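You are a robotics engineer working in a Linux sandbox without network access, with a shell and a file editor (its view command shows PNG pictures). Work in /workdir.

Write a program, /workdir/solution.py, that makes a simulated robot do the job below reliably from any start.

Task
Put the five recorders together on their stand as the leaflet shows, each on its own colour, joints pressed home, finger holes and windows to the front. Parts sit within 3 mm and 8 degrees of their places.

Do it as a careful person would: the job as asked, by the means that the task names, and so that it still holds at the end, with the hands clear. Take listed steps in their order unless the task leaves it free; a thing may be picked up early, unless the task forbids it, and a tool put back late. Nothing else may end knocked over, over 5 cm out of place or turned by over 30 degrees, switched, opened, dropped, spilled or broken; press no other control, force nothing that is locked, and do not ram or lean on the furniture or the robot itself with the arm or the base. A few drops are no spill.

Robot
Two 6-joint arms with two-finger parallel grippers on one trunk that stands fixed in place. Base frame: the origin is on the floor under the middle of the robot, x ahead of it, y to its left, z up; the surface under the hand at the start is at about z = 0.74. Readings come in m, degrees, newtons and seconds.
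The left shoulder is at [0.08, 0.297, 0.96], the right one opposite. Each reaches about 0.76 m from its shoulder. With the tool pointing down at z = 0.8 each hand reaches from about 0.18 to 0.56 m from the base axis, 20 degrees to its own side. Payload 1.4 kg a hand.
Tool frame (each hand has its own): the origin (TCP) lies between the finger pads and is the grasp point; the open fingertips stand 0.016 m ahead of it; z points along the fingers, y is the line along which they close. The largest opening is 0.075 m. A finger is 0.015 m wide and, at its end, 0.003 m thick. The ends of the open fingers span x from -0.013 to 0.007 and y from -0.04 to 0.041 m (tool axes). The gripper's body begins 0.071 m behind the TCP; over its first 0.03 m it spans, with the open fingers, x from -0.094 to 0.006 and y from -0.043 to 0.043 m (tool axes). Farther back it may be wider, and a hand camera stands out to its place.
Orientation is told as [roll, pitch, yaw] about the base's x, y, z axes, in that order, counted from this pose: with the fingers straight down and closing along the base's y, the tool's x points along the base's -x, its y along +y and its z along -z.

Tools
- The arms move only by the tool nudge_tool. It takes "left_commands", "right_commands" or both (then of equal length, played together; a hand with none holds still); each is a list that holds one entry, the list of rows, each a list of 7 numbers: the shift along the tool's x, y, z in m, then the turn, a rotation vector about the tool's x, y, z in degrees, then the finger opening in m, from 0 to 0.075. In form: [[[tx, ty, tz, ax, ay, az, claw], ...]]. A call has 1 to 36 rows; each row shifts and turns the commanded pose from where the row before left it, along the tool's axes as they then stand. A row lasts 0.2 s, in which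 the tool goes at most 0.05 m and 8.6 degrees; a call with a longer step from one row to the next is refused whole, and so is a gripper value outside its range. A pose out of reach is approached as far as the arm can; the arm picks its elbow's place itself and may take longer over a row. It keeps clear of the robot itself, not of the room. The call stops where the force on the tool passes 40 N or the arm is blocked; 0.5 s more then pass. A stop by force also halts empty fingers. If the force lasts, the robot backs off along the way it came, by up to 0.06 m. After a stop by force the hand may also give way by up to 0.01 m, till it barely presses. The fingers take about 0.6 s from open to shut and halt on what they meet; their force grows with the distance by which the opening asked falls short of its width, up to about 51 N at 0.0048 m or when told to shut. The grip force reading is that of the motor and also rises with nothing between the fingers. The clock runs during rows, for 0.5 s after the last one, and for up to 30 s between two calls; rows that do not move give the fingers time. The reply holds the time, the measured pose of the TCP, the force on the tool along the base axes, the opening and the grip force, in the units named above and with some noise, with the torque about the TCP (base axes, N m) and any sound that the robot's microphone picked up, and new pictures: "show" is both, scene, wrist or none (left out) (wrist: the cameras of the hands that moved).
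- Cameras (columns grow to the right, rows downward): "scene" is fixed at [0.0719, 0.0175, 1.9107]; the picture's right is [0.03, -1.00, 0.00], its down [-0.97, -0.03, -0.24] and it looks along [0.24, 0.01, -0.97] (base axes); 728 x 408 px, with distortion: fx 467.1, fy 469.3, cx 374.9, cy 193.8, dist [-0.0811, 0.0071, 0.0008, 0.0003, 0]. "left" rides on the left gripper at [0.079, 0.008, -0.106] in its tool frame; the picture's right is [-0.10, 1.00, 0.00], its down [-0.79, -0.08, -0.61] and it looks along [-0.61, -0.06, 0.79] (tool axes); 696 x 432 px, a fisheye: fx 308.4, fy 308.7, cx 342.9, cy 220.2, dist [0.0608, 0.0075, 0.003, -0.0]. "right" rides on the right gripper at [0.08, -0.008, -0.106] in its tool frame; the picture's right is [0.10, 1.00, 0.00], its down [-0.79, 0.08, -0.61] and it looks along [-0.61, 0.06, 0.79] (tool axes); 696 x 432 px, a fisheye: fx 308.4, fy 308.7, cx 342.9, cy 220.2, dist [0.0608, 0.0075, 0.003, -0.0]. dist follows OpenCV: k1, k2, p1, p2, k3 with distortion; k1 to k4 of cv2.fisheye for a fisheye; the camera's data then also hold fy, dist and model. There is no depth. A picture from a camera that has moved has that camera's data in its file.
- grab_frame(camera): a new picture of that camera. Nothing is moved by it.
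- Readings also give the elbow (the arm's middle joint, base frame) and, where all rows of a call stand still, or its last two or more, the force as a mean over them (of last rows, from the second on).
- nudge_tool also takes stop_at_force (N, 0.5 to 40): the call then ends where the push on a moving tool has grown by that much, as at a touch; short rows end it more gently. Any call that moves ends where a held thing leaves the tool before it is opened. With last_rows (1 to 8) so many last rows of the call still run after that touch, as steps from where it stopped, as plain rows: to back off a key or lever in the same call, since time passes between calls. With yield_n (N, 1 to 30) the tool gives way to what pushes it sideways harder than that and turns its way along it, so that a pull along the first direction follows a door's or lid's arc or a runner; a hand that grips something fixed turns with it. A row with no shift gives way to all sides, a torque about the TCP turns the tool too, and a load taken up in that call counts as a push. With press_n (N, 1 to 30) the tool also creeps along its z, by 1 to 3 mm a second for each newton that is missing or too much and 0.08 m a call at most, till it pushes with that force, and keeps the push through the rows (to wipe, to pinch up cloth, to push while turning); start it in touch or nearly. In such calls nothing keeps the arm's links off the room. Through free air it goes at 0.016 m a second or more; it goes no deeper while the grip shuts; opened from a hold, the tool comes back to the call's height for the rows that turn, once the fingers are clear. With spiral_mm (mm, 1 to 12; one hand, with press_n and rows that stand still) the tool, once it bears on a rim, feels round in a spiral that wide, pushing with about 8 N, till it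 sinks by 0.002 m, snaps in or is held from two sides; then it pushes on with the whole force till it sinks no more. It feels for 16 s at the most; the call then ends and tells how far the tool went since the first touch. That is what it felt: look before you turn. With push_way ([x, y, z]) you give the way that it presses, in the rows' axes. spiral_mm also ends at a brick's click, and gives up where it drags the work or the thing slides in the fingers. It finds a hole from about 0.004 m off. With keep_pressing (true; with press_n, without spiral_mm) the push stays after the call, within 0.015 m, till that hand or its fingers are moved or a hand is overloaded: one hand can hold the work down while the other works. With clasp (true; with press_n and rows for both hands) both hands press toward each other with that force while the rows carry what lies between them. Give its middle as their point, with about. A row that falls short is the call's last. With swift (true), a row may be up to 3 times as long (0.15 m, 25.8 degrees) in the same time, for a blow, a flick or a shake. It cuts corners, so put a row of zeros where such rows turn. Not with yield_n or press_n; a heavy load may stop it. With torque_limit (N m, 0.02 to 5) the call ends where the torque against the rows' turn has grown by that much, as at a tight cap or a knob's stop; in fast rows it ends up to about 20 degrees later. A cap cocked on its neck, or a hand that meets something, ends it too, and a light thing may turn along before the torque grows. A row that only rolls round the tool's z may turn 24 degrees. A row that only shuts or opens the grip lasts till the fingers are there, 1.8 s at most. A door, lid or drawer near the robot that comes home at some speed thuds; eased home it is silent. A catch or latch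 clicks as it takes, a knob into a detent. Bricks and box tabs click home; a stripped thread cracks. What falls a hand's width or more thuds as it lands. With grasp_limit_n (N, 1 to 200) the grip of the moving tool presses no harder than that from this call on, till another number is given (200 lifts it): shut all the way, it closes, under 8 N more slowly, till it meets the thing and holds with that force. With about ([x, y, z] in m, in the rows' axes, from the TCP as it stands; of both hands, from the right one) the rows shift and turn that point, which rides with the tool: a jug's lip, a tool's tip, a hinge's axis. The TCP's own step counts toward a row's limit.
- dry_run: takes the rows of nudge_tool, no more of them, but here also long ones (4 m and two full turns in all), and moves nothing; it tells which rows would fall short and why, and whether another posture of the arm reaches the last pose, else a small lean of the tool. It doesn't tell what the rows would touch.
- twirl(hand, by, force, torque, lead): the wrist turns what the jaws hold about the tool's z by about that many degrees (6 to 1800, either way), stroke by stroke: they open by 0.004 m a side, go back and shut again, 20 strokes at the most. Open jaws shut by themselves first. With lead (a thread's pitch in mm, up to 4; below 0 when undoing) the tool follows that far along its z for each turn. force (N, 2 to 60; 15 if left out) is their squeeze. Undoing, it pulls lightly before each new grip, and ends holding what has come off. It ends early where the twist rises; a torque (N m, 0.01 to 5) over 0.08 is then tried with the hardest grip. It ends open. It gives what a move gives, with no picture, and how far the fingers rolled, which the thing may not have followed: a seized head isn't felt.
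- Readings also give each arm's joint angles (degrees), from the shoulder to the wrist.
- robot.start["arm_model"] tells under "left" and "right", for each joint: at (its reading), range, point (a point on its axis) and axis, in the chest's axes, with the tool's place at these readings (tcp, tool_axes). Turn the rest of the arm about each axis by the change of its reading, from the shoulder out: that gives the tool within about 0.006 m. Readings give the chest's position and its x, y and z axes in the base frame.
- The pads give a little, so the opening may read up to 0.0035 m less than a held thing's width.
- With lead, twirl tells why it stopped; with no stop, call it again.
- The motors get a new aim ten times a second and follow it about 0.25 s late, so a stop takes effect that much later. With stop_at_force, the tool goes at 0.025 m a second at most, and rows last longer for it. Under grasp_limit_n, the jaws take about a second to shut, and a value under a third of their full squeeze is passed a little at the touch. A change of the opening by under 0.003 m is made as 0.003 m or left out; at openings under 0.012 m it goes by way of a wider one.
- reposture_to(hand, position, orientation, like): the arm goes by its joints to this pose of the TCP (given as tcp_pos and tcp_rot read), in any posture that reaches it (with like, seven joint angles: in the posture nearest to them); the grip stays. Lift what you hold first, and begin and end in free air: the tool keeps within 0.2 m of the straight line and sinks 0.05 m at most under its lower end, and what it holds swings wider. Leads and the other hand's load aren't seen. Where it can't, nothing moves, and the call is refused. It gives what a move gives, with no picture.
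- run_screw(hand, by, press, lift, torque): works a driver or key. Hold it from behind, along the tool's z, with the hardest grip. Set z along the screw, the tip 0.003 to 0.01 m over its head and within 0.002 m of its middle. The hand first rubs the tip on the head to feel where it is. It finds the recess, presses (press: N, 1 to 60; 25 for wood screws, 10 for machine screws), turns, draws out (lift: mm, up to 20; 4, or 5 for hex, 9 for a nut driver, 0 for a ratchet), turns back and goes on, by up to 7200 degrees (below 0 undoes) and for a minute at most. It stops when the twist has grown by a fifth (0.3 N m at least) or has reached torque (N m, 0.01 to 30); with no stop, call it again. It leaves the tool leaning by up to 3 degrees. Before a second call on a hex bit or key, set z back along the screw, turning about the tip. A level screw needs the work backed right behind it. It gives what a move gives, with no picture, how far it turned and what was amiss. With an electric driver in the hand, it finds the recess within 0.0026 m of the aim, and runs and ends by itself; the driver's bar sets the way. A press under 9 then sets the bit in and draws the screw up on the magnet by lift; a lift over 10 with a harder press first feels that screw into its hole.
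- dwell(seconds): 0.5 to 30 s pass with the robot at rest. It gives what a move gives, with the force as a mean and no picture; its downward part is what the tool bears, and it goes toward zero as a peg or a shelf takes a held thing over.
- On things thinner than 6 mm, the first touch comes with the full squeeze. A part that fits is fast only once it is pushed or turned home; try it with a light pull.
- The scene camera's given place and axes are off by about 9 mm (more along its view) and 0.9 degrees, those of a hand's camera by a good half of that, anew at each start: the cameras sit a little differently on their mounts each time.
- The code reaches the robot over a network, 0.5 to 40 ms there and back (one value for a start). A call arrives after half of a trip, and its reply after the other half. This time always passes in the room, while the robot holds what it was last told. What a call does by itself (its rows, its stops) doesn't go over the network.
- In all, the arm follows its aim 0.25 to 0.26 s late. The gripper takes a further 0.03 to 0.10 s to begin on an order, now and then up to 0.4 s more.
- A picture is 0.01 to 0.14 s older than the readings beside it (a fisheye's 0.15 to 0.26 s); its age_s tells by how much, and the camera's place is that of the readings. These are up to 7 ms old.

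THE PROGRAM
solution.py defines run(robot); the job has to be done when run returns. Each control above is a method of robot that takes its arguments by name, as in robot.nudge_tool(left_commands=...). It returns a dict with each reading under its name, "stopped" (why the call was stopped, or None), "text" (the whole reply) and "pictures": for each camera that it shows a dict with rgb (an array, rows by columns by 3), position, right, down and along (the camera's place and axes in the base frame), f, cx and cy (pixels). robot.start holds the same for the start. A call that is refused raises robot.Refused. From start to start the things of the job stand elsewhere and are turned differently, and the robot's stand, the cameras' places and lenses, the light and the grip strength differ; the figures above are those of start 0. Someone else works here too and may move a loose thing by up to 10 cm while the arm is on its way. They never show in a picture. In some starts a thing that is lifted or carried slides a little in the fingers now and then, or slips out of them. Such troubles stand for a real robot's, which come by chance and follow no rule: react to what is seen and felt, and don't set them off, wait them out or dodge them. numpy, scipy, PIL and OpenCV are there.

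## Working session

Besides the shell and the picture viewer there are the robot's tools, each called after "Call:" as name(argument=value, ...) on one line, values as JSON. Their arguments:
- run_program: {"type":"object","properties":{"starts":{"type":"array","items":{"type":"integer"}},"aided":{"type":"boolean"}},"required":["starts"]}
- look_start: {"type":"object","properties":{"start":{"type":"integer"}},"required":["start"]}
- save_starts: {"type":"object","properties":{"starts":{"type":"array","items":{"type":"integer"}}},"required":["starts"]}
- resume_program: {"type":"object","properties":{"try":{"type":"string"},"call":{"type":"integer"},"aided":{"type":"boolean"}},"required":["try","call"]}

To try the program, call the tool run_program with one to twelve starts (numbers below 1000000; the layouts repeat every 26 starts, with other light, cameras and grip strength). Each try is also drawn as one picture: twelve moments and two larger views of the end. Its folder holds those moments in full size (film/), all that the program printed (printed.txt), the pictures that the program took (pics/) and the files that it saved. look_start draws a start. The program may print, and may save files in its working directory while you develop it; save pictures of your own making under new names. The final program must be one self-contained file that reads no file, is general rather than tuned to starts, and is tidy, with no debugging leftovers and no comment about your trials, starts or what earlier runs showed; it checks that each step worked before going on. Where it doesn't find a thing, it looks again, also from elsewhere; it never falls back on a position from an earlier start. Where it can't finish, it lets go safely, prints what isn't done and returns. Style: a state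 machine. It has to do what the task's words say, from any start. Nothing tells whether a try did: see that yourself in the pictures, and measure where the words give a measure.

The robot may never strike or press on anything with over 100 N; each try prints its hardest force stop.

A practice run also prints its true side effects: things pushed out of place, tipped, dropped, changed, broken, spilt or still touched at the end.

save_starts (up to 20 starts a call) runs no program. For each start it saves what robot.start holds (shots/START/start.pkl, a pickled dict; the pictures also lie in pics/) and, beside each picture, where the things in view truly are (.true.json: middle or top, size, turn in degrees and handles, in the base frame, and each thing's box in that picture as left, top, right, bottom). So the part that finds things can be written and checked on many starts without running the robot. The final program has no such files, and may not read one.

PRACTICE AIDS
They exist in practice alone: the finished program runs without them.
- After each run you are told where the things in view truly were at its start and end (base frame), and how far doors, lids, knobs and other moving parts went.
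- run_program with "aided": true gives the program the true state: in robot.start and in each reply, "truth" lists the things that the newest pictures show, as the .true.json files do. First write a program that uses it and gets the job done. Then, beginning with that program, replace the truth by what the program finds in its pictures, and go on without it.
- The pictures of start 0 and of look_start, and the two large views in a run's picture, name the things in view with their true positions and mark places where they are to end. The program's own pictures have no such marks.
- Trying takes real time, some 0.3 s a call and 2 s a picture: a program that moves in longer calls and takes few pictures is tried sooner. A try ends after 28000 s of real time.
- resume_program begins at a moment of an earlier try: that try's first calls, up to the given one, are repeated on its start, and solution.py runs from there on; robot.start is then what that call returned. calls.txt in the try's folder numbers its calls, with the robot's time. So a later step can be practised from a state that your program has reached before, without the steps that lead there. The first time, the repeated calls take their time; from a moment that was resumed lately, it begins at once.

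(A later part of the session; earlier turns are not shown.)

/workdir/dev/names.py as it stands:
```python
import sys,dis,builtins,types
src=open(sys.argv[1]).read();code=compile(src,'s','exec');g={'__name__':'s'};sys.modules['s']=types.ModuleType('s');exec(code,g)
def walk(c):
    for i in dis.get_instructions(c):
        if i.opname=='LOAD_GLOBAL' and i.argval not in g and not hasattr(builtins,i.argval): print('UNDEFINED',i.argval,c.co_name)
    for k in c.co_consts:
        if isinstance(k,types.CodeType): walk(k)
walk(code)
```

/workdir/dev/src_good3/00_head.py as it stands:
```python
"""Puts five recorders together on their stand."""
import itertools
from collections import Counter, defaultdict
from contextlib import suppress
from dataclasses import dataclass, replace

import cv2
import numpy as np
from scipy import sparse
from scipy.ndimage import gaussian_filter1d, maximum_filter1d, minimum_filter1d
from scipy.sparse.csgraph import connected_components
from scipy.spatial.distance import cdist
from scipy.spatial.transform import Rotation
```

```bash
cd /workdir; cat src/00_head.py src/80_job.py
```

```text
"""Puts five recorders together on their stand: the feet, then the bodies, then the heads.

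The hand cameras first go round the table. Their pictures calibrate the arms and show where the things are.
Each part is then brought to its place by a planned chain of grasps, lined up by sight, pressed till its joint snaps,
and turned till its holes or window are seen to face the front. The state machine is the class Job, at the end.
"""
import itertools
from collections import Counter, defaultdict
from contextlib import suppress
from dataclasses import dataclass, replace

import cv2
import numpy as np
from scipy import sparse
from scipy.ndimage import gaussian_filter1d, maximum_filter1d, minimum_filter1d
from scipy.sparse.csgraph import connected_components
from scipy.spatial.distance import cdist
from scipy.spatial.transform import Rotation


# ------------------------------------------------------------- state machine

# Poses of the left hand to look from: x, y, z, heading, lean, roll. The right hand does the round the other way.
ROUND = [(0.25, 0.6, 1.0, 0, 50, 20), (0.25, 0.6, 1.0, -10, 20, 30), (0.55, 0.55, 1.05, -20, 50, 30),
         (0.45, 0.6, 1.0, -30, 50, 0), (0.5, 0.35, 1.0, -60, 50, 30), (0.45, 0.15, 1.0, -80, 20, 10),
         (0.5, 0.15, 1.05, 20, 30, -10), (0.4, 0.2, 1.0, 50, 30, -30), (0.3, 0.15, 1.0, 30, 10, -10),
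         (0.2, 0.15, 1.0, 0, 50, -10), (0.45, 0.15, 1.0, 30, 50, 0), (0.2, 0.15, 1.0, -30, 40, 20),
         (0.2, 0.25, 1.0, -50, 30, 20)]
STRETCH = [(0.25, 0.5, 1.0, 0, 10, -30), (0.55, 0.15, 1.05, -50, 90, -80), (0.45, 0.25, 1.05, 0, 80, 30),
           (0.55, 0.25, 1.1, 20, 90, 60), (0.5, 0.1, 1.2, -70, 70, -60), (0.5, 0.3, 1.0, -60, 50, -100),
           (0.5, 0.1, 1.05, -70, 80, -30), PARK]
PATIENCE = 20                                                     # plans and hitches spent on a part in one stage


class Job:
    """Each state is a method that returns the next state."""

    def __init__(self, robot):
        self.rig, self.scene = Rig(robot), Scene()
        self.pilot = Pilot(self.rig, self.scene)
        self.tours = [[arm.posture(*stop) for stop in ROUND[::arm.sign] + STRETCH] for arm in self.rig.arms]
        self.views, self.points = [], None
        stages = [("head", self.foresee), ("foot", self.plan), ("head", self.foresee), ("body", self.plan),
                  ("head", self.plan), ("head", self.review), ("foot", self.plan), ("body", self.plan),
                  ("head", self.plan)]
        self.agenda = [(self.scene.of_kind(kind), state) for kind, state in stages]
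        self.part, self.move, self.missing = None, None, []
        self.effort, self.shunned = Counter(), defaultdict(list)
        self.reached_in = False                                   # whether the fingers are beside a resting part

    def run(self, state):
        while state:
            state = self.step(state)

    def step(self, state):
        try:
            return state()
        except (Hitch, ValueError, self.rig.robot.Refused) as hitch:
            print(f"{state.__name__} ({self.part or 'table'}): {hitch}")
            self.effort[self.part] += 1
            if self.part is None:
                return self.calibrate if self.effort[None] < 3 else self.report
            return self.recover if self.effort[self.part] < 2 * PATIENCE else self.report

    def calibrate(self):
        """Looks at the table from all round, and learns from that how arms and cameras truly stand."""
        arms, self.views = self.rig.arms, []
        higher = np.eye(6)[1] * -2 * DEG * self.effort[None]
        for arm in arms:
            arm.opening = AJAR
        for stops in zip(*self.tours):
            self.rig.glide({arm: [stop + higher] for arm, stop in zip(arms, stops)})
            self.views += self.rig.look(*arms)
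        self.points = calibrate(arms, self.views)
        for arm in arms:
            balance_colours(arm, self.views)
        return self.survey

    def survey(self):
        """Finds the things, levels the model on them, and finds them once more."""
        scene, views = self.scene, self.views
        for _ in range(2):
            votes = Votes(views)
            scene.find_leaflet(self.points)
            scene.find_stand(votes, views)
            scene.find(scene.pieces, votes, views)
            motion = scene.slope()
            self.points = carry(motion, self.points)
            for arm in self.rig.arms:
                arm.base = motion @ arm.base
            for view in views:
                view.place(motion @ view.pose)
            for part in scene.known:
                part.place = motion @ part.place
        self.missing = [part for part in scene.pieces if part.place is None]
        if len(self.missing) > 3:
            raise Hitch("too few parts are seen")
        scene.find_supports()
        for part in scene.known:
            face(part, scene.nearest(part, views, 10), scene.besides(part))
        self.views = []
        return self.select

    def select(self):
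        """Turns to the next part, in the leaflet's order."""
        scene = self.scene
        if self.missing:
            self.part = self.missing[0]
            return self.locate
        for parts, state in self.agenda:
            while parts:
                self.part = part = parts[0]
                if part.place is not None and self.effort[part] < PATIENCE and (state != self.plan or scene.due(part)):
                    return state
                del self.effort[parts.pop(0)]
        return self.finish

    @property
    def queue(self):
        """The parts that are left in the present stage."""
        return next(parts for parts, _ in self.agenda if parts)

    def foresee(self):
        """Plans to bring a head nearer now if the growing recorders would bar the way to it."""
        scene, part = self.scene, self.part
        to_come = [replace(other, place=scene.due_pose(other)).solid for other in scene.pieces if other is not part]
        planner = Planner(scene, self.rig.arms, part, self.shunned[part], to_come)
        move = planner.costs(planner.source, planner.later_rooms).min() > AWKWARD and planner.plan(to_table=True)
        if move and self.effort[part] < PATIENCE / 3:
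            self.move = move
            self.effort[part] += 1
            return self.approach
        self.queue.pop(0)
        return self.select

    def plan(self):
        """Chooses the part's next move; a part that can't be taken yet waits for the others of its kind."""
        part, queue = self.part, self.queue
        self.effort[part] += 1
        planner = Planner(self.scene, self.rig.arms, part, self.shunned[part])
        move = self.effort[part] <= PATIENCE and planner.plan() or part.holder and planner.plan_to_let_go()
        if move:
            self.move = move
            return self.transport if part.holder else self.approach
        self.effort[part] += PATIENCE // 4
        queue.append(queue.pop(0))
        return self.select

    def approach(self):
        """Brings the open hand close, and makes sure that things are as planned for."""
        part, move, arm = self.part, self.move, self.move.arm
        fault, sure = self.scene.fault(part), part.sure
        self.pilot.reach(arm, part.pose @ move.grasp @ frame(-STANDOFF * Z), move.opening)
        if not self.take_stock(self.rig.look(arm)):
            self.shunned[part].append((arm, part.pose @ move.grasp))
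            return self.select
        shift, turned = distance(move.source.pose @ move.grasp, part.pose @ move.grasp)
        slack = np.clip(0.0015 * self.effort[part], 0.006, 0.015)
        as_planned = shift < slack and (turned < 24 * slack or not part.faced) and self.scene.fault(part) == fault
        return self.grasp if as_planned and part.sure >= sure and not self.missing else self.select

    def take_stock(self, views):
        """Updates the part at hand from new views, and notes what is missing; tells whether the part is seen."""
        scene, part = self.scene, self.part
        found = scene.sight(part, views)
        self.missing = [other for other in scene.gone(views) if other is not part]
        if found:
            scene.face_stack(part, views)
        elif scene.nearest(part, views):
            self.missing.insert(0, part)
        return found

    def grasp(self):
        part, move, arm = self.part, self.move, self.move.arm
        tool = part.pose @ frame(rotation=turn(2, yaw(inverse(part.pose) @ move.source.pose))) @ move.grasp
        self.reached_in, self.rig.heard = True, ""
        self.rig.close_in(arm, tool)
        self.rig.jaws(arm, 0.0)
        if arm.width < 2 * part.shape.radius_at(move.grasp[2, 3]) - 0.005:
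            raise Hitch("the fingers have missed it")
        for each in self.scene.stack(part):
            each.place, each.holder, each.sure = inverse(arm.tool) @ each.place, arm, each.sure and each.upright
        if self.is_stuck():
            return self.press
        return self.twist if part.upright and distance(move.source.pose, move.target.pose)[0] < 0.012 else self.lift

    def target_tool(self, height=0.0):
        """The tool's pose that holds the part at this height over its target."""
        part, move = self.part, self.move
        pose = move.target.pose @ frame(rotation=turn(2, yaw(move.grasp @ part.place)))
        if move.target.mate:
            due = self.scene.due_pose(part)
            pose = due if move.last and part.faced else frame(due[:3, 3], pose[:3, :3])
        return frame(height * Z) @ pose @ inverse(part.place)

    def plan_is_stale(self):
        """Whether the part lies in the fingers too differently from what the move was planned for."""
        arm, (shift, turned) = self.move.arm, distance(self.move.grasp, inverse(self.part.place))
        angles = arm.solve(np.array([self.target_tool(), self.target_tool(self.move.target.depth + HEADROOM)]))
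        if not self.part.faced:
            if self.part.kind == "head" and self.move.last:
                return True
            turned = np.linalg.norm(self.move.grasp[2, :3] - self.part.place[:3, 2])
        return shift > 0.008 or turned > 14 * DEG or arm.margin(angles).min() < 3 * DEG

    def is_to_be_pressed(self):
        return self.move.last and self.part.kind != "foot" and not self.part.joined

    def is_stuck(self):
        """Whether the part is a head so far down its tenon that it would take the body along if moved."""
        part, scene = self.part, self.scene
        return (part.kind == "head" and not part.joined and scene.seated(part)
                and scene.off_nest(part)[2] < 0.85 * self.move.target.depth)

    def twist(self):
        """Turns the part where it stands, as far as there is room for."""
        part, move, arm = self.part, self.move, self.move.arm
        angle = wrap(yaw(self.target_tool() @ inverse(arm.tool)))
        tools = about(part.point(0), np.linspace(0, angle, int(abs(angle) / (4 * DEG)) + 2)) @ arm.tool
        room = Room(self.scene, arm, self.rig.other(arm), without=self.scene.stack(part))
        free = [np.isfinite(room.cost(arm.solve(tools @ frame(-back * Z)), move.opening, LEAST_GAP - 0.001, AMPLE))
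                for back in (0, STANDOFF)]
        end = max(np.flatnonzero(np.cumprod(free[0]) * free[1]), default=0)
        if end:
            way = [*frame(0.003 * Z) @ tools[:end + 1], frame(-0.001 * Z) @ tools[end]]
            self.rig.follow(arm, arm.solve(np.array(way)))
        if end < len(tools) - 1:
            self.shunned[part].append((arm, tools[-1]))
            return self.release
        return self.match if self.is_to_be_pressed() else self.release

    def lift(self):
        """Raises the part till it is free, however it has slid in the fingers."""
        part, arm, source = self.part, self.move.arm, self.move.source
        free = part.bottom + source.depth
        for _ in range(3):
            self.rig.slide(arm, frame((free + HEADROOM - part.bottom) * Z) @ arm.tool, 0.008)
            self.scene.gauge(part, self.rig.look(arm))
            if part.bottom > free + HEADROOM / 4:
                break
        return self.plan if self.plan_is_stale() else self.transport

    def transport(self):
        target, self.reached_in = self.move.target, False
        self.pilot.reach(self.move.arm, self.target_tool(target.depth + HEADROOM), 0.0)
        self.reached_in = True
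        return self.align if target.mate else self.set_down

    def set_down(self):
        """Stands or lays the part on the table, to take it anew."""
        part, arm = self.part, self.move.arm
        if np.isfinite(self.move.cost):
            self.scene.gauge(part, self.rig.look(arm))
            if self.plan_is_stale():
                return self.plan
        self.rig.slide(arm, self.target_tool(HOVER), 0.005)
        self.rig.follow(arm, [arm.levelled(arm.angles, part.place[:3, 3], part.point(0)[2] - drop)
                              for drop in np.linspace(0, part.bottom - TABLE + 0.002, 4)[1:]])
        return self.release

    def align(self):
        """Lines the part up over its mate, seen by its own hand's camera and from the side by the other."""
        part, arm, target = self.part, self.move.arm, self.move.target
        mate, mouth = target.mate, target.mate.point(1)
        side = unit(np.cross(Z, carry(arm.tool, arm.mount[:3, 3]) - mouth))

        def appeal(ways):
            return 2.5 * np.abs(ways @ side) - ways[:, 2] + 1.5 * np.minimum(ways @ mate.pose[:3, 0], 0.6)

        points = mouth + np.outer([-0.04, -0.02, 0, 0.01, 0.02, 0.04], Z)
        self.pilot.post([self.rig.other(arm)], points, 0.18, appeal, [part, mate])
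        for _ in range(6):
            self.scene.gauge(part, self.rig.look(*self.rig.arms), mate)
            if self.plan_is_stale():
                return self.plan
            tip, mouth, hover = part.place[:3, 3], mate.point(1), self.target_tool(target.depth + HOVER)
            shift, turned = distance(arm.tool, hover)
            if shift > 0.008 or turned > 2.5 * DEG:
                self.rig.slide(arm, hover, 0.005)
            elif np.linalg.norm(arm.landing(tip, mouth[2])[0] - mouth) < 0.001:
                return self.insert
            self.rig.trim(arm, tip, mouth)
        raise Hitch("it doesn't come into line")

    def insert(self):
        """Lowers the part into its mate, as far as it goes freely."""
        part, arm, target = self.part, self.move.arm, self.move.target
        self.rig.lower(arm, part.place[:3, 3], target.mate.point(1)[2] - 0.005)
        if part.kind == "head":
            self.scene.gauge(part, self.rig.look(*self.rig.arms), target.mate)
            if self.scene.off_nest(part)[2] > target.depth - 0.001:
                raise Hitch("it has missed the tenon")
            return self.press
        self.pilot.park(self.rig.other(arm))
        target.mate.sure = False                                  # the rubbing may spin it
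        self.rig.slide(arm, self.target_tool(-0.0015 if part.kind == "foot" else 0.001), 0.004)
        if self.scene.off_nest(part)[2] > 0.005:
            raise Hitch("it doesn't slide on")
        return self.match if self.is_to_be_pressed() else self.release

    def match(self):
        """Makes sure that the holes are in line across the joint, before it is pressed."""
        part, arm, mate = self.part, self.move.arm, self.move.target.mate
        self.pilot.confront([self.rig.other(arm)], [mate, part])
        for slack in np.array([2, 3, 4, 6]) * DEG:
            views = self.rig.look(*self.rig.arms)
            for each in (part, mate):
                self.scene.face_stack(each, views)
            if not mate.sure:
                mate.faced = False
                self.queue.insert(0, mate)
            if not (part.faced and mate.faced):
                break
            if abs(wrap(yaw(part.pose) - yaw(mate.pose))) < slack:
                return self.press
            if self.plan_is_stale():
                break
            self.rig.slide(arm, self.target_tool(0.003))
        self.pilot.park(self.rig.other(arm))
        return self.release

    def press(self):
        """Presses harder step by step, holding the part in line, till the joint snaps home."""
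        arm, tool, aside = self.move.arm, self.target_tool(), np.zeros(3)
        self.pilot.park(self.rig.other(arm))
        for force in np.arange(6, PRESS + 5, 4):
            drift = (arm.tool - tool)[:3, 3] * [1, 1, 0]
            if "snap" in self.rig.heard or np.linalg.norm(drift) > 0.012:
                break
            aside -= 200 * drift
            self.rig.push(arm, tool, aside - force * Z)
        self.rig.push(arm, tool, np.zeros(3), 8)
        if "snap" not in self.rig.heard:
            self.shunned[self.part].append((arm, tool))
        return self.release

    def release(self):
        part, arm = self.part, self.move.arm
        part.joined |= "snap" in self.rig.heard and part.kind != "foot"
        self.scene.let_go(part)
        self.rig.jaws(arm, self.move.opening)
        if self.reached_in:
            self.reached_in = False
            self.rig.slide(arm, arm.tool @ frame(-STANDOFF * Z))
        return self.check

    def check(self):
        """Looks whether the part has stayed where it was put."""
        part = self.part
        self.take_stock(self.rig.look(self.move.arm))
        matters = self.move.last or not part.faced or part.kind == "head" and part.upright
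        return self.inspect if matters and not part.sure and not self.missing else self.select

    def inspect(self):
        """Looks at the part from the side on which its holes or window should be; at a head till that is seen."""
        part = self.part
        self.pilot.park(*self.rig.arms)
        self.take_stock(self.rig.look(self.pilot.confront(self.rig.arms, self.scene.stack(part))))
        if part.kind != "head" or part.sure or self.missing:
            return self.select
        self.effort[part] += 1
        return self.inspect if self.effort[part] % 4 else self.select

    def review(self):
        """Goes over the finished recorders once more."""
        self.queue.pop(0)
        return self.inspect if self.scene.seated(self.part) else self.select

    def locate(self):
        """Looks for a missing part: first round where it was, then all over the table."""
        scene, part = self.scene, self.missing.pop(0)
        middles = [np.array([x, y, TABLE]) for x in (0.62, 0.33) for y in (-0.42, 0.42, 0)]
        haunts, span = [], 1.0
        if part.place is not None:
            middles.insert(0, part.point(0.5) * [1, 1, 0] + TABLE * Z)
            haunts, span = [part.place, scene.due_pose(part)], 0.12
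        self.pilot.park(*self.rig.arms)
        self.pilot.unknown = [Solid(frame(middles[0]), (span, span, part.shape.length + BOARD_SIZE[2]))]
        try:
            for middle in middles:
                if scene.retrieve(part, haunts, middle, self.pilot.look_round(middle)):
                    break
        finally:
            self.pilot.unknown = []
        return self.select

    def recover(self):
        """Gets back to a known state after a hitch."""
        scene, part, move = self.scene, self.part, self.move
        if move is None or move.part is not part:
            return self.select
        arm = move.arm
        if not part.holder:
            self.shunned[part].append((arm, move.source.pose @ move.grasp))
            return self.release if self.reached_in else self.select
        if arm.width < part.shape.radius and not (part.joined or scene.seated(part)):
            return self.lose
        if arm.width < part.shape.radius or part.joined or "snap" in self.rig.heard:
            return self.release
        if self.effort[part] > 1.5 * PATIENCE:
            return self.abandon
        mouth = scene.mate(part).point(1)
        self.shunned[part].append((arm, self.target_tool()))
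        if self.is_stuck():
            return self.release
        if np.linalg.norm((part.point(0) - mouth)[:2]) < 0.02:
            self.rig.slide(arm, frame(max(mouth[2] + HEADROOM - part.bottom, 0) * Z) @ arm.tool, 0.008)
        return self.plan

    def lose(self):
        """Notes that the part has left the fingers, and must be sought below."""
        part, self.reached_in = self.part, False
        part.place, part.holder = frame((TABLE - part.bottom) * Z) @ part.pose, None
        self.missing.insert(0, part)
        return self.select

    def abandon(self):
        """Lowers a part that can't be taken anywhere as far as there is room, to let go of it there."""
        arm, self.reached_in = self.move.arm, True
        room, tools = Room(self.scene, arm), frame(np.outer(np.arange(0, -0.4, -0.004), Z)) @ arm.tool
        angles = arm.solve(tools)
        gaps = room.gaps(room.balls(np.nan_to_num(angles), arm.width)).min(1)
        free = (gaps >= min(gaps[0], 0)) & (arm.margin(angles) > 2 * DEG)
        with suppress(Hitch):
            self.rig.slide(arm, tools[max(np.cumprod(free).sum() - 1, 0)], 0.006)
        return self.release

    def finish(self):
        self.pilot.park(*self.rig.arms)
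        return self.report

    def report(self):
        for part in self.scene.pieces:
            if self.scene.fault(part):
                print(f"Not done: the {part} {self.scene.fault(part)}")


def run(robot):
    job = Job(robot)
    job.run(job.calibrate)
```

```bash
cd /workdir && cat src/50_scene.py
```

```text
# --------------------------------------------------------------------- scene

SEEN = 0.42                                                       # support from which a fit is believed
GLIMPSED = 0.27                                                   # support that will do where a part is expected
CLEARLY = 0.07                                                    # more support that a freer fit must have


def axes_along(axis, normal):
    """Axes with z along an axis and x square to a normal."""
    across = unit(np.cross(axis, normal))
    return np.column_stack([across, unit(np.cross(axis, across)), unit(axis)])


def loose(part, shift, rise, tilt):
    """The freedom, for fit(), of a part that rests somewhere. Only a head's outline tells its spin."""
    spin = 15 * shift if part.kind == "head" and not part.sure else 0.0001
    if part.upright:
        return frame(part.point(0)), [shift, shift, rise, tilt, tilt, spin]
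    return frame(part.point(0.5), axes_along(part.pose[:3, 2], Z)), [shift, rise, shift, tilt, 20 * shift, spin]


def gripped(part, shift):
    """The freedom, for fit(), of a part between the fingers."""
    spin = 15 if part.kind == "head" and not part.sure else 0.01
    return (frame(rotation=axes_along(part.place[:3, 2], -Y)),
            np.multiply([1, 0.5, 1, 15 if part.kind == "foot" else 8, 25, spin], shift))


class Scene:
    """What is known of the things on the table."""

    def __init__(self):
        shapes = {(kind, small): Shape(kind, small) for kind in KINDS for small in (False, True)}
        self.parts = {(colour, kind): Part(colour, kind, shapes[kind, colour in SMALL], faced=kind in ("seat", "head"))
                      for kind in ("seat", "body", "head", "foot") for colour in COLOURS}
        self.fixtures = {"table": Solid(frame((0.5, 0, TABLE - 0.1)), (1, 2, 0.1)),
                         "plate": PLATE, "trunk": Solid(frame((-0.08, 0, 1.3)), 0.5 * Z, 0.05)}
        self.table_spots = np.zeros((0, 3))

    def of_kind(self, kind):
        return [self.parts[colour, kind] for colour in COLOURS]

    @property
    def pieces(self):
        return [part for part in self.parts.values() if part.kind != "seat"]

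    @property
    def known(self):
        return [part for part in self.parts.values() if part.place is not None]

    def besides(self, part):
        return [other for other in self.known if other is not part]

    def mate(self, part):
        """What a part belongs on."""
        return self.parts[part.colour, KINDS[KINDS.index(part.kind) - 1]]

    def stack(self, part):
        """A part and those joined to it below."""
        return [part] + (self.stack(self.mate(part)) if part.joined else [])

    def off_nest(self, part):
        """From where a part's lower end belongs to where it is."""
        mate = self.mate(part)
        return part.point(0) - carry(mate.pose, mate.shape.nest * Z)

    def seated(self, part):
        """Whether a part is on the one below it, and that on its peg; a head needn't be all the way down."""
        if part.kind == "seat":
            return True
        if part.place is None or part.pose[2, 2] < 0.99 or not self.seated(self.mate(part)):
            return False
        aside = np.linalg.norm((part.point(0) - self.parts[part.colour, "seat"].point(0))[:2])
        return aside < 0.011 and -0.007 < self.off_nest(part)[2] < (0.016 if part.kind == "head" else 0.007)

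    def cover(self, part):
        """The part that sits on this one, or None."""
        return next((other for other in self.pieces if self.mate(other) is part and self.seated(other)), None)

    def due(self, part):
        """Whether something is amiss with a part that can be put right now."""
        free = not (self.cover(part) and self.cover(part).joined)
        return self.fault(part) and free and self.seated(part if part.joined else self.mate(part))

    def turns(self, part):
        """By how much a part and each of those joined to it are turned from the front."""
        front = yaw(self.parts[part.colour, "seat"].pose)
        return np.unwrap([wrap(yaw(each.pose) - front) for each in self.stack(part)])

    def off_front(self, part):
        return (self.turns(part).min() + self.turns(part).max()) / 2

    def fault(self, part):
        """What is still amiss with a part, or None. A recorder is trued up finely once it is whole."""
        if not self.seated(part):
            return "is not in its place"
        if not part.joined and part.kind != "foot":
            return "is not pressed home"
        askew = np.abs(self.turns(part)).max() > (4 if part.kind == "head" else 10) * DEG
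        if not part.faced or askew and abs(self.off_front(part)) > 1.5 * DEG:
            return "does not face the front"
        return None

    def due_pose(self, part):
        """Where a part belongs: in line with the one below, and once joined to that, facing front with it."""
        mate = self.mate(part)
        if part.joined:
            return about(part.point(0), -self.off_front(part)) @ part.pose
        if not self.seated(mate):
            return self.due_pose(mate) @ frame(mate.shape.nest * Z)
        facing = yaw(self.parts[part.colour, "seat"].pose) + self.off_front(mate)
        return frame(carry(mate.pose, mate.shape.nest * Z), turn(2, facing))

    def shown(self, part, view):
        """The share of a part that nothing hides in a view."""
        probes = carry(part.pose_in(view), np.outer(np.arange(0.1, 1, 0.2), Z) * part.shape.length)
        clear = in_sight(view, probes, self.besides(part))
        rays = probes + np.geomspace(0.06, 0.9, 12)[:, None, None] * (view.eye - probes)
        for solid in self.fixtures.values():
            clear &= (solid.distance(rays) > 0).all(0)
        return clear.mean()

    def nearest(self, part, views, count=7):
        """The closest views of a part."""
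        views = sorted(views, key=lambda view: np.linalg.norm(view.eye - part.point(0.5)))
        return tuple(itertools.islice((view for view in views if self.shown(part, view) > 0.5), count))

    def let_go(self, part):
        """Notes that a part, with those joined to it, rests where it is."""
        for each in reversed(self.stack(part)):
            each.place, each.holder, each.sure = each.pose, None, False
            if self.seated(each):
                settling = self.off_nest(each) * [1, 1, each.joined or each.kind != "head"]
                each.place = frame(each.point(0) - settling, turn(2, yaw(each.pose)))

    def glimpse(self, part, views, enough):
        """The pose in which some views show a resting part about where it should be, or None."""
        place = None
        for shift in (0.002, 0.007):
            trial = replace(part)
            support = fit({trial: loose(trial, shift, shift / 2, 3 * shift)}, views, self.known, 2 * shift)[0]
            if support > enough:
                enough, place = support + CLEARLY, trial.place
            if support > SEEN:
                break
        return place

    def sight(self, part, views):
        """Brings a resting part's pose up to date; tells whether the views show it about there."""
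        place = self.glimpse(part, views, GLIMPSED + 0.03)
        if place is not None:
            for below in self.stack(part)[1:]:
                below.place = about(below.point(0), yaw(place) - yaw(part.pose)) @ below.place
            part.place = place
        return place is not None

    def face_stack(self, part, views):
        """Finds where a part and those joined to it face."""
        stack = self.stack(part)
        before = [each.place for each in stack]
        spins = {each: yaw(inverse(place) @ each.place) for each, place in zip(stack, before)
                 if face(each, views, self.besides(each), faintly=not part.joined)}
        for each, place in zip(stack, before):
            if part.joined and each not in spins:
                each.place, each.faced = place @ frame(rotation=turn(2, np.mean([*spins.values()] or 0))), True

    def gauge(self, part, views, mate=None):
        """Measures how a part lies in the fingers, and with that where its mate stands; a slip must show plainly."""
        axis = part.place[:3, 2]
        settled = [(0.002, frame()), (0.006, frame()), (0.006, twist([0, 0, 0, *np.cross(Y, axis) * axis[1]]))]
        slips = [*frame(np.outer([-0.012, 0.012, -0.024, -0.036], axis)), *frame(rotation=turn(1, [-0.35, 0.35]))]
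        enough, best = GLIMPSED, None
        for number, (shift, slip) in enumerate(settled + [(0.006, slip) for slip in slips]):
            if number == len(settled):
                enough = max(enough, SEEN) + CLEARLY
            trials = [replace(part, place=slip @ part.place)] + ([replace(mate)] if mate else [])
            slacks = {each: gripped(each, shift) if each.holder else loose(each, 0.002, 0.001, 0.01) for each in trials}
            support = fit(slacks, views, self.known, 2 * shift)
            if support[0] > enough and support.min() > GLIMPSED:
                enough, best = support[0] + CLEARLY, trials
                if support[0] > SEEN + CLEARLY:
                    break
        if not best:
            raise Hitch("it isn't seen in the fingers as it should be")
        for each, trial in zip((part, mate), best):
            each.place = trial.place
            self.face_stack(each, views)

    def gone(self, views):
        """The loose parts that these views should show and don't."""
        for part in self.known:
            if not part.holder and not self.seated(part):
                clear = [view for view in views
                         if np.linalg.norm(view.eye - part.point(0.5)) < 0.38 and self.shown(part, view) == 1]
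                if clear and self.glimpse(part, clear, GLIMPSED) is None:
                    yield part

    def find_leaflet(self, points):
        """The leaflet is the plane on the table that bears most of the matched spots."""
        points = points[Solid(frame((0.72, 0, 0.93)), (0.28, 0.6, 0.17)).near(points, 0)]
        if len(points) < 30:
            raise Hitch("no leaflet is seen")
        terms = np.column_stack([points[:, 1:], np.ones(len(points))])
        picks = DICE.integers(len(points), size=(300, 3))
        near = np.abs(points[:, 0] - (np.linalg.pinv(terms[picks]) @ points[picks, :1])[..., 0] @ terms.T) < 0.003
        near = near[near.sum(1).argmax()]
        back = unit(np.r_[1, -np.linalg.lstsq(terms[near], points[near, 0], rcond=None)[0][:2]])
        axes = np.column_stack([back, unit(np.cross(Z, back)), np.cross(back, unit(np.cross(Z, back)))])
        low, high = np.percentile(points[near] @ axes, [3, 97], axis=0) + LEAFLET_MARGINS
        pose, half = frame(axes @ (low + high) / 2, axes), (high - low) / 2
        self.fixtures["leaflet"] = Solid(pose, half)
        self.fixtures["prop"] = Solid(pose @ frame(0.055 * X), half + [0.055, -0.04, 0])

    def find_stand(self, votes, views):
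        stand, seats = votes.stand(), self.of_kind("seat")
        for seat, spot in zip(seats, SEATS):
            seat.place = stand @ frame(spot)
        support = np.array([fit({seat: loose(seat, 0.01, 0.01, 0.001)}, self.nearest(seat, views), reach=0.012)[0]
                            for seat in seats])
        if np.median(support) < 0.3:
            raise Hitch("the stand is not seen")
        spots = np.array([seat.point(0) for seat in seats])
        row = np.median([unit(b - a) for a, b in itertools.combinations(spots, 2)], axis=0)
        axes = turn(2, np.arctan2(-row[0], row[1]))
        stand = frame(np.median(spots - SEATS @ axes.T, axis=0), axes)
        for seat, spot in zip(seats, SEATS):
            seat.place = stand @ frame(spot)
        self.fixtures["stand"] = Solid(stand @ frame(-STAND_SIZE / 2 * Z), STAND_SIZE / 2)

    def find_supports(self):
        """The drying board's pegs are where bodies stand raised; there is table as far as things are on it."""
        for body in self.of_kind("body"):
            if body in self.known and body.upright and abs(body.point(0)[2] - TABLE - BOARD_SIZE[2]) < 0.008:
                half = BOARD_PEG / 2 * Z
                self.fixtures[f"peg of the {body}"] = Solid(frame(body.point(0) + half), half, 0.005)
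        pegs = [solid.pose[:2, 3] for name, solid in self.fixtures.items() if name.startswith("peg")]
        if pegs:
            (x, y), (first, second), angle = cv2.minAreaRect(np.float32(pegs))
            axes = turn(2, (angle + 90 * (first < second)) * DEG)
            self.fixtures["board"] = Solid(frame((x, y, TABLE + BOARD_SIZE[2] / 2), axes), BOARD_SIZE / 2)
        things = np.vstack([self.table_spots] + [part.point(0.5) for part in self.known])
        axes = [np.arange(low, high, 0.015) for low, high in zip(things.min(0)[:2], things.max(0)[:2])]
        self.table_spots = np.stack(np.meshgrid(*axes, TABLE), -1).reshape(-1, 3)

    def find(self, parts, votes, views):
        """Looks for parts wherever their colours show."""
        for part in parts:
            part.place = None
        for name in ("stand", "leaflet", "prop"):
            votes.strike(self.fixtures[name], 0.007)
        for part in self.known:
            votes.strike(part.solid, 0.004)
        for effort, part in itertools.product((3, 36), parts):
            if part.place is not None:
                continue
            guesses = [pose for _, pose in sorted(votes.guesses(part, 5), key=lambda guess: -guess[0])[:8]]
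            for pose in (guesses[:1] + guesses[:3]) * 7:
                middle = frame(carry(pose, part.shape.length / 2 * Z))
                guesses.append(middle @ twist(DICE.normal(0, [0.012, 0.012, 0, 0, 0, 0.15])) @ inverse(middle) @ pose)
            best = (SEEN + 0.15 / effort, None)
            for guess in guesses[:effort]:
                best = max([best, *self.try_out(part, guess, views)], key=lambda result: result[0])
                if best[0] > SEEN + 0.06:
                    break
            part.place = best[1]
            if part.place is not None:
                votes.strike(part.solid, 0.004)

    def retrieve(self, part, haunts, middle, views):
        """Seeks a missing part at some likely poses and round a spot on the table; tells whether it is found."""
        def haunted(enough):
            places = (self.glimpse(replace(part, place=haunt), views, enough) for haunt in haunts)
            return next((place for place in places if place is not None), None)

        part.place = haunted(SEEN)
        if part.place is None:
            part.faced, part.sure, part.doubt = part.kind == "head", False, 0.0
            self.find([part], Votes(views, np.clip(middle[:2] + [[-0.24], [0.24]], *TABLE_CORNERS)), views)
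        if part.place is None:
            part.place = haunted(SEEN - CLEARLY)
        if part.place is None:
            return False
        part.joined = part.joined and self.seated(part)
        self.face_stack(part, views)
        self.find_supports()
        return True

    def try_out(self, part, guess, views):
        """Fits from a guessed pose, both ways round if it is a lying one: their support and pose."""
        flipped = guess @ frame(part.shape.length * Z, turn(1, np.pi))
        for start in [guess] if guess[2, 2] > 0.9 else [guess, flipped]:
            trial = replace(part, place=start)
            near = self.nearest(trial, views)
            support = fit({trial: loose(trial, 0.01, 0.007, 0.05)}, near, self.known, 0.014)[0]
            apart = all(other.solid.distance(trial.point(0.5)) > 0.003 for other in self.known if other.kind != "seat")
            if not (apart and len(near) > 1 and support > GLIMPSED):
                continue
            yield support, trial.place
            for spin in AROUND[6::6] if part.kind == "head" else ():
                rolled = replace(trial, place=trial.place @ frame(rotation=turn(2, spin)))
                yield fit({rolled: loose(rolled, 0.007, 0.004, 0.02)}, near, self.known, 0.006)[0] - 0.02, rolled.place

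    def slope(self):
        """The motion that lays the plane on which the parts rest onto the table's."""
        floors = {"seat": STAND_SIZE[2], "body": BOARD_SIZE[2]}
        terms = np.array([[*part.point(0.5)[:2], 1] for part in self.known])
        heights = np.array([(part.point(0)[2] if part.upright else part.point(0.4)[2] - part.shape.radius)
                            - floors.get(part.kind, 0) - TABLE for part in self.known])
        weights = np.ones(len(terms))
        for _ in range(20):
            plane = np.linalg.lstsq(terms * weights[:, None], heights * weights, rcond=None)[0]
            weights = 1 / np.hypot(terms @ plane - heights, 0.001)
        return frame((TABLE - plane[2]) * Z) @ twist([0, 0, 0, -plane[1], plane[0], 0]) @ frame(-TABLE * Z)
```

```bash
cd /workdir && cat src/[0-9]*.py > solution.py && python dev/names.py solution.py; awk 'length>120' solution.py; wc -l solution.py; python -c "import solution; print('ok')"; grep -n "open(\|pickle\|truth\|imwrite" solution.py; md5sum solution.py; rm -rf __pycache__; cat dev/sm.py
```

```text
2297 solution.py
ok
7de1af4d1fcdb13d0045a883fe6c60f5  solution.py
# summary of runs: sm.py RUNNO [starts]  -> calls per part, hitches, final truth errors
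import re,sys,glob,pickle,numpy as np
Zs={'foot':(.797,.789),'body':(.896,.866),'head':(1.019,.961)}
for d in sorted(glob.glob(f'/workdir/runs/{sys.argv[1]}_start*'),key=lambda d:int(d.split('start')[1])):
    if sys.argv[2:] and d.split('start')[1] not in sys.argv[2:]: continue
    seq=[];notes=[];last=None
    for l in open(d+'/log.txt'):
        m=re.match(r'(\d+) ([A-Z_]+) (\w+) (foot|body|head)',l)
        if m and m[2] in('APPROACH','LOCATE'):
            k=m[3][:2]+m[4][0]
            if k!=last: seq.append(f'{k}{m[1]}');last=k
            if m[2]=='LOCATE': notes.append(f'{m[1]} LOCATE {k}')
        if 'PRINT' in l or 'REFUSED' in l or 'Error' in l or re.search("heard', '(?!snap')",l): notes.append(re.sub(r'PRINT |  reply ','',l.strip())[:105])
    print('==',d.split('/')[-1],l.split()[:2],' '.join(seq));print(*['   '+n for n in notes[:22]],sep='\n')
    f=open(d+'/calls.pkl','rb');T={}
    while True:
        try: T=pickle.load(f)[3]
        except Exception: break
    if T: print('   end',' | '.join(c[:2]+' '+','.join((lambda t:'?' if not t else f"{(t['yaw']+270)%360-180:.0f}" if abs(t['centre'][2]-Zs[k][c in('red','green')])<.0025 else 'X')(T.get(f'{c} {k}')) for k in Zs) for c in('red','cream','brown','blue','green')))
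```

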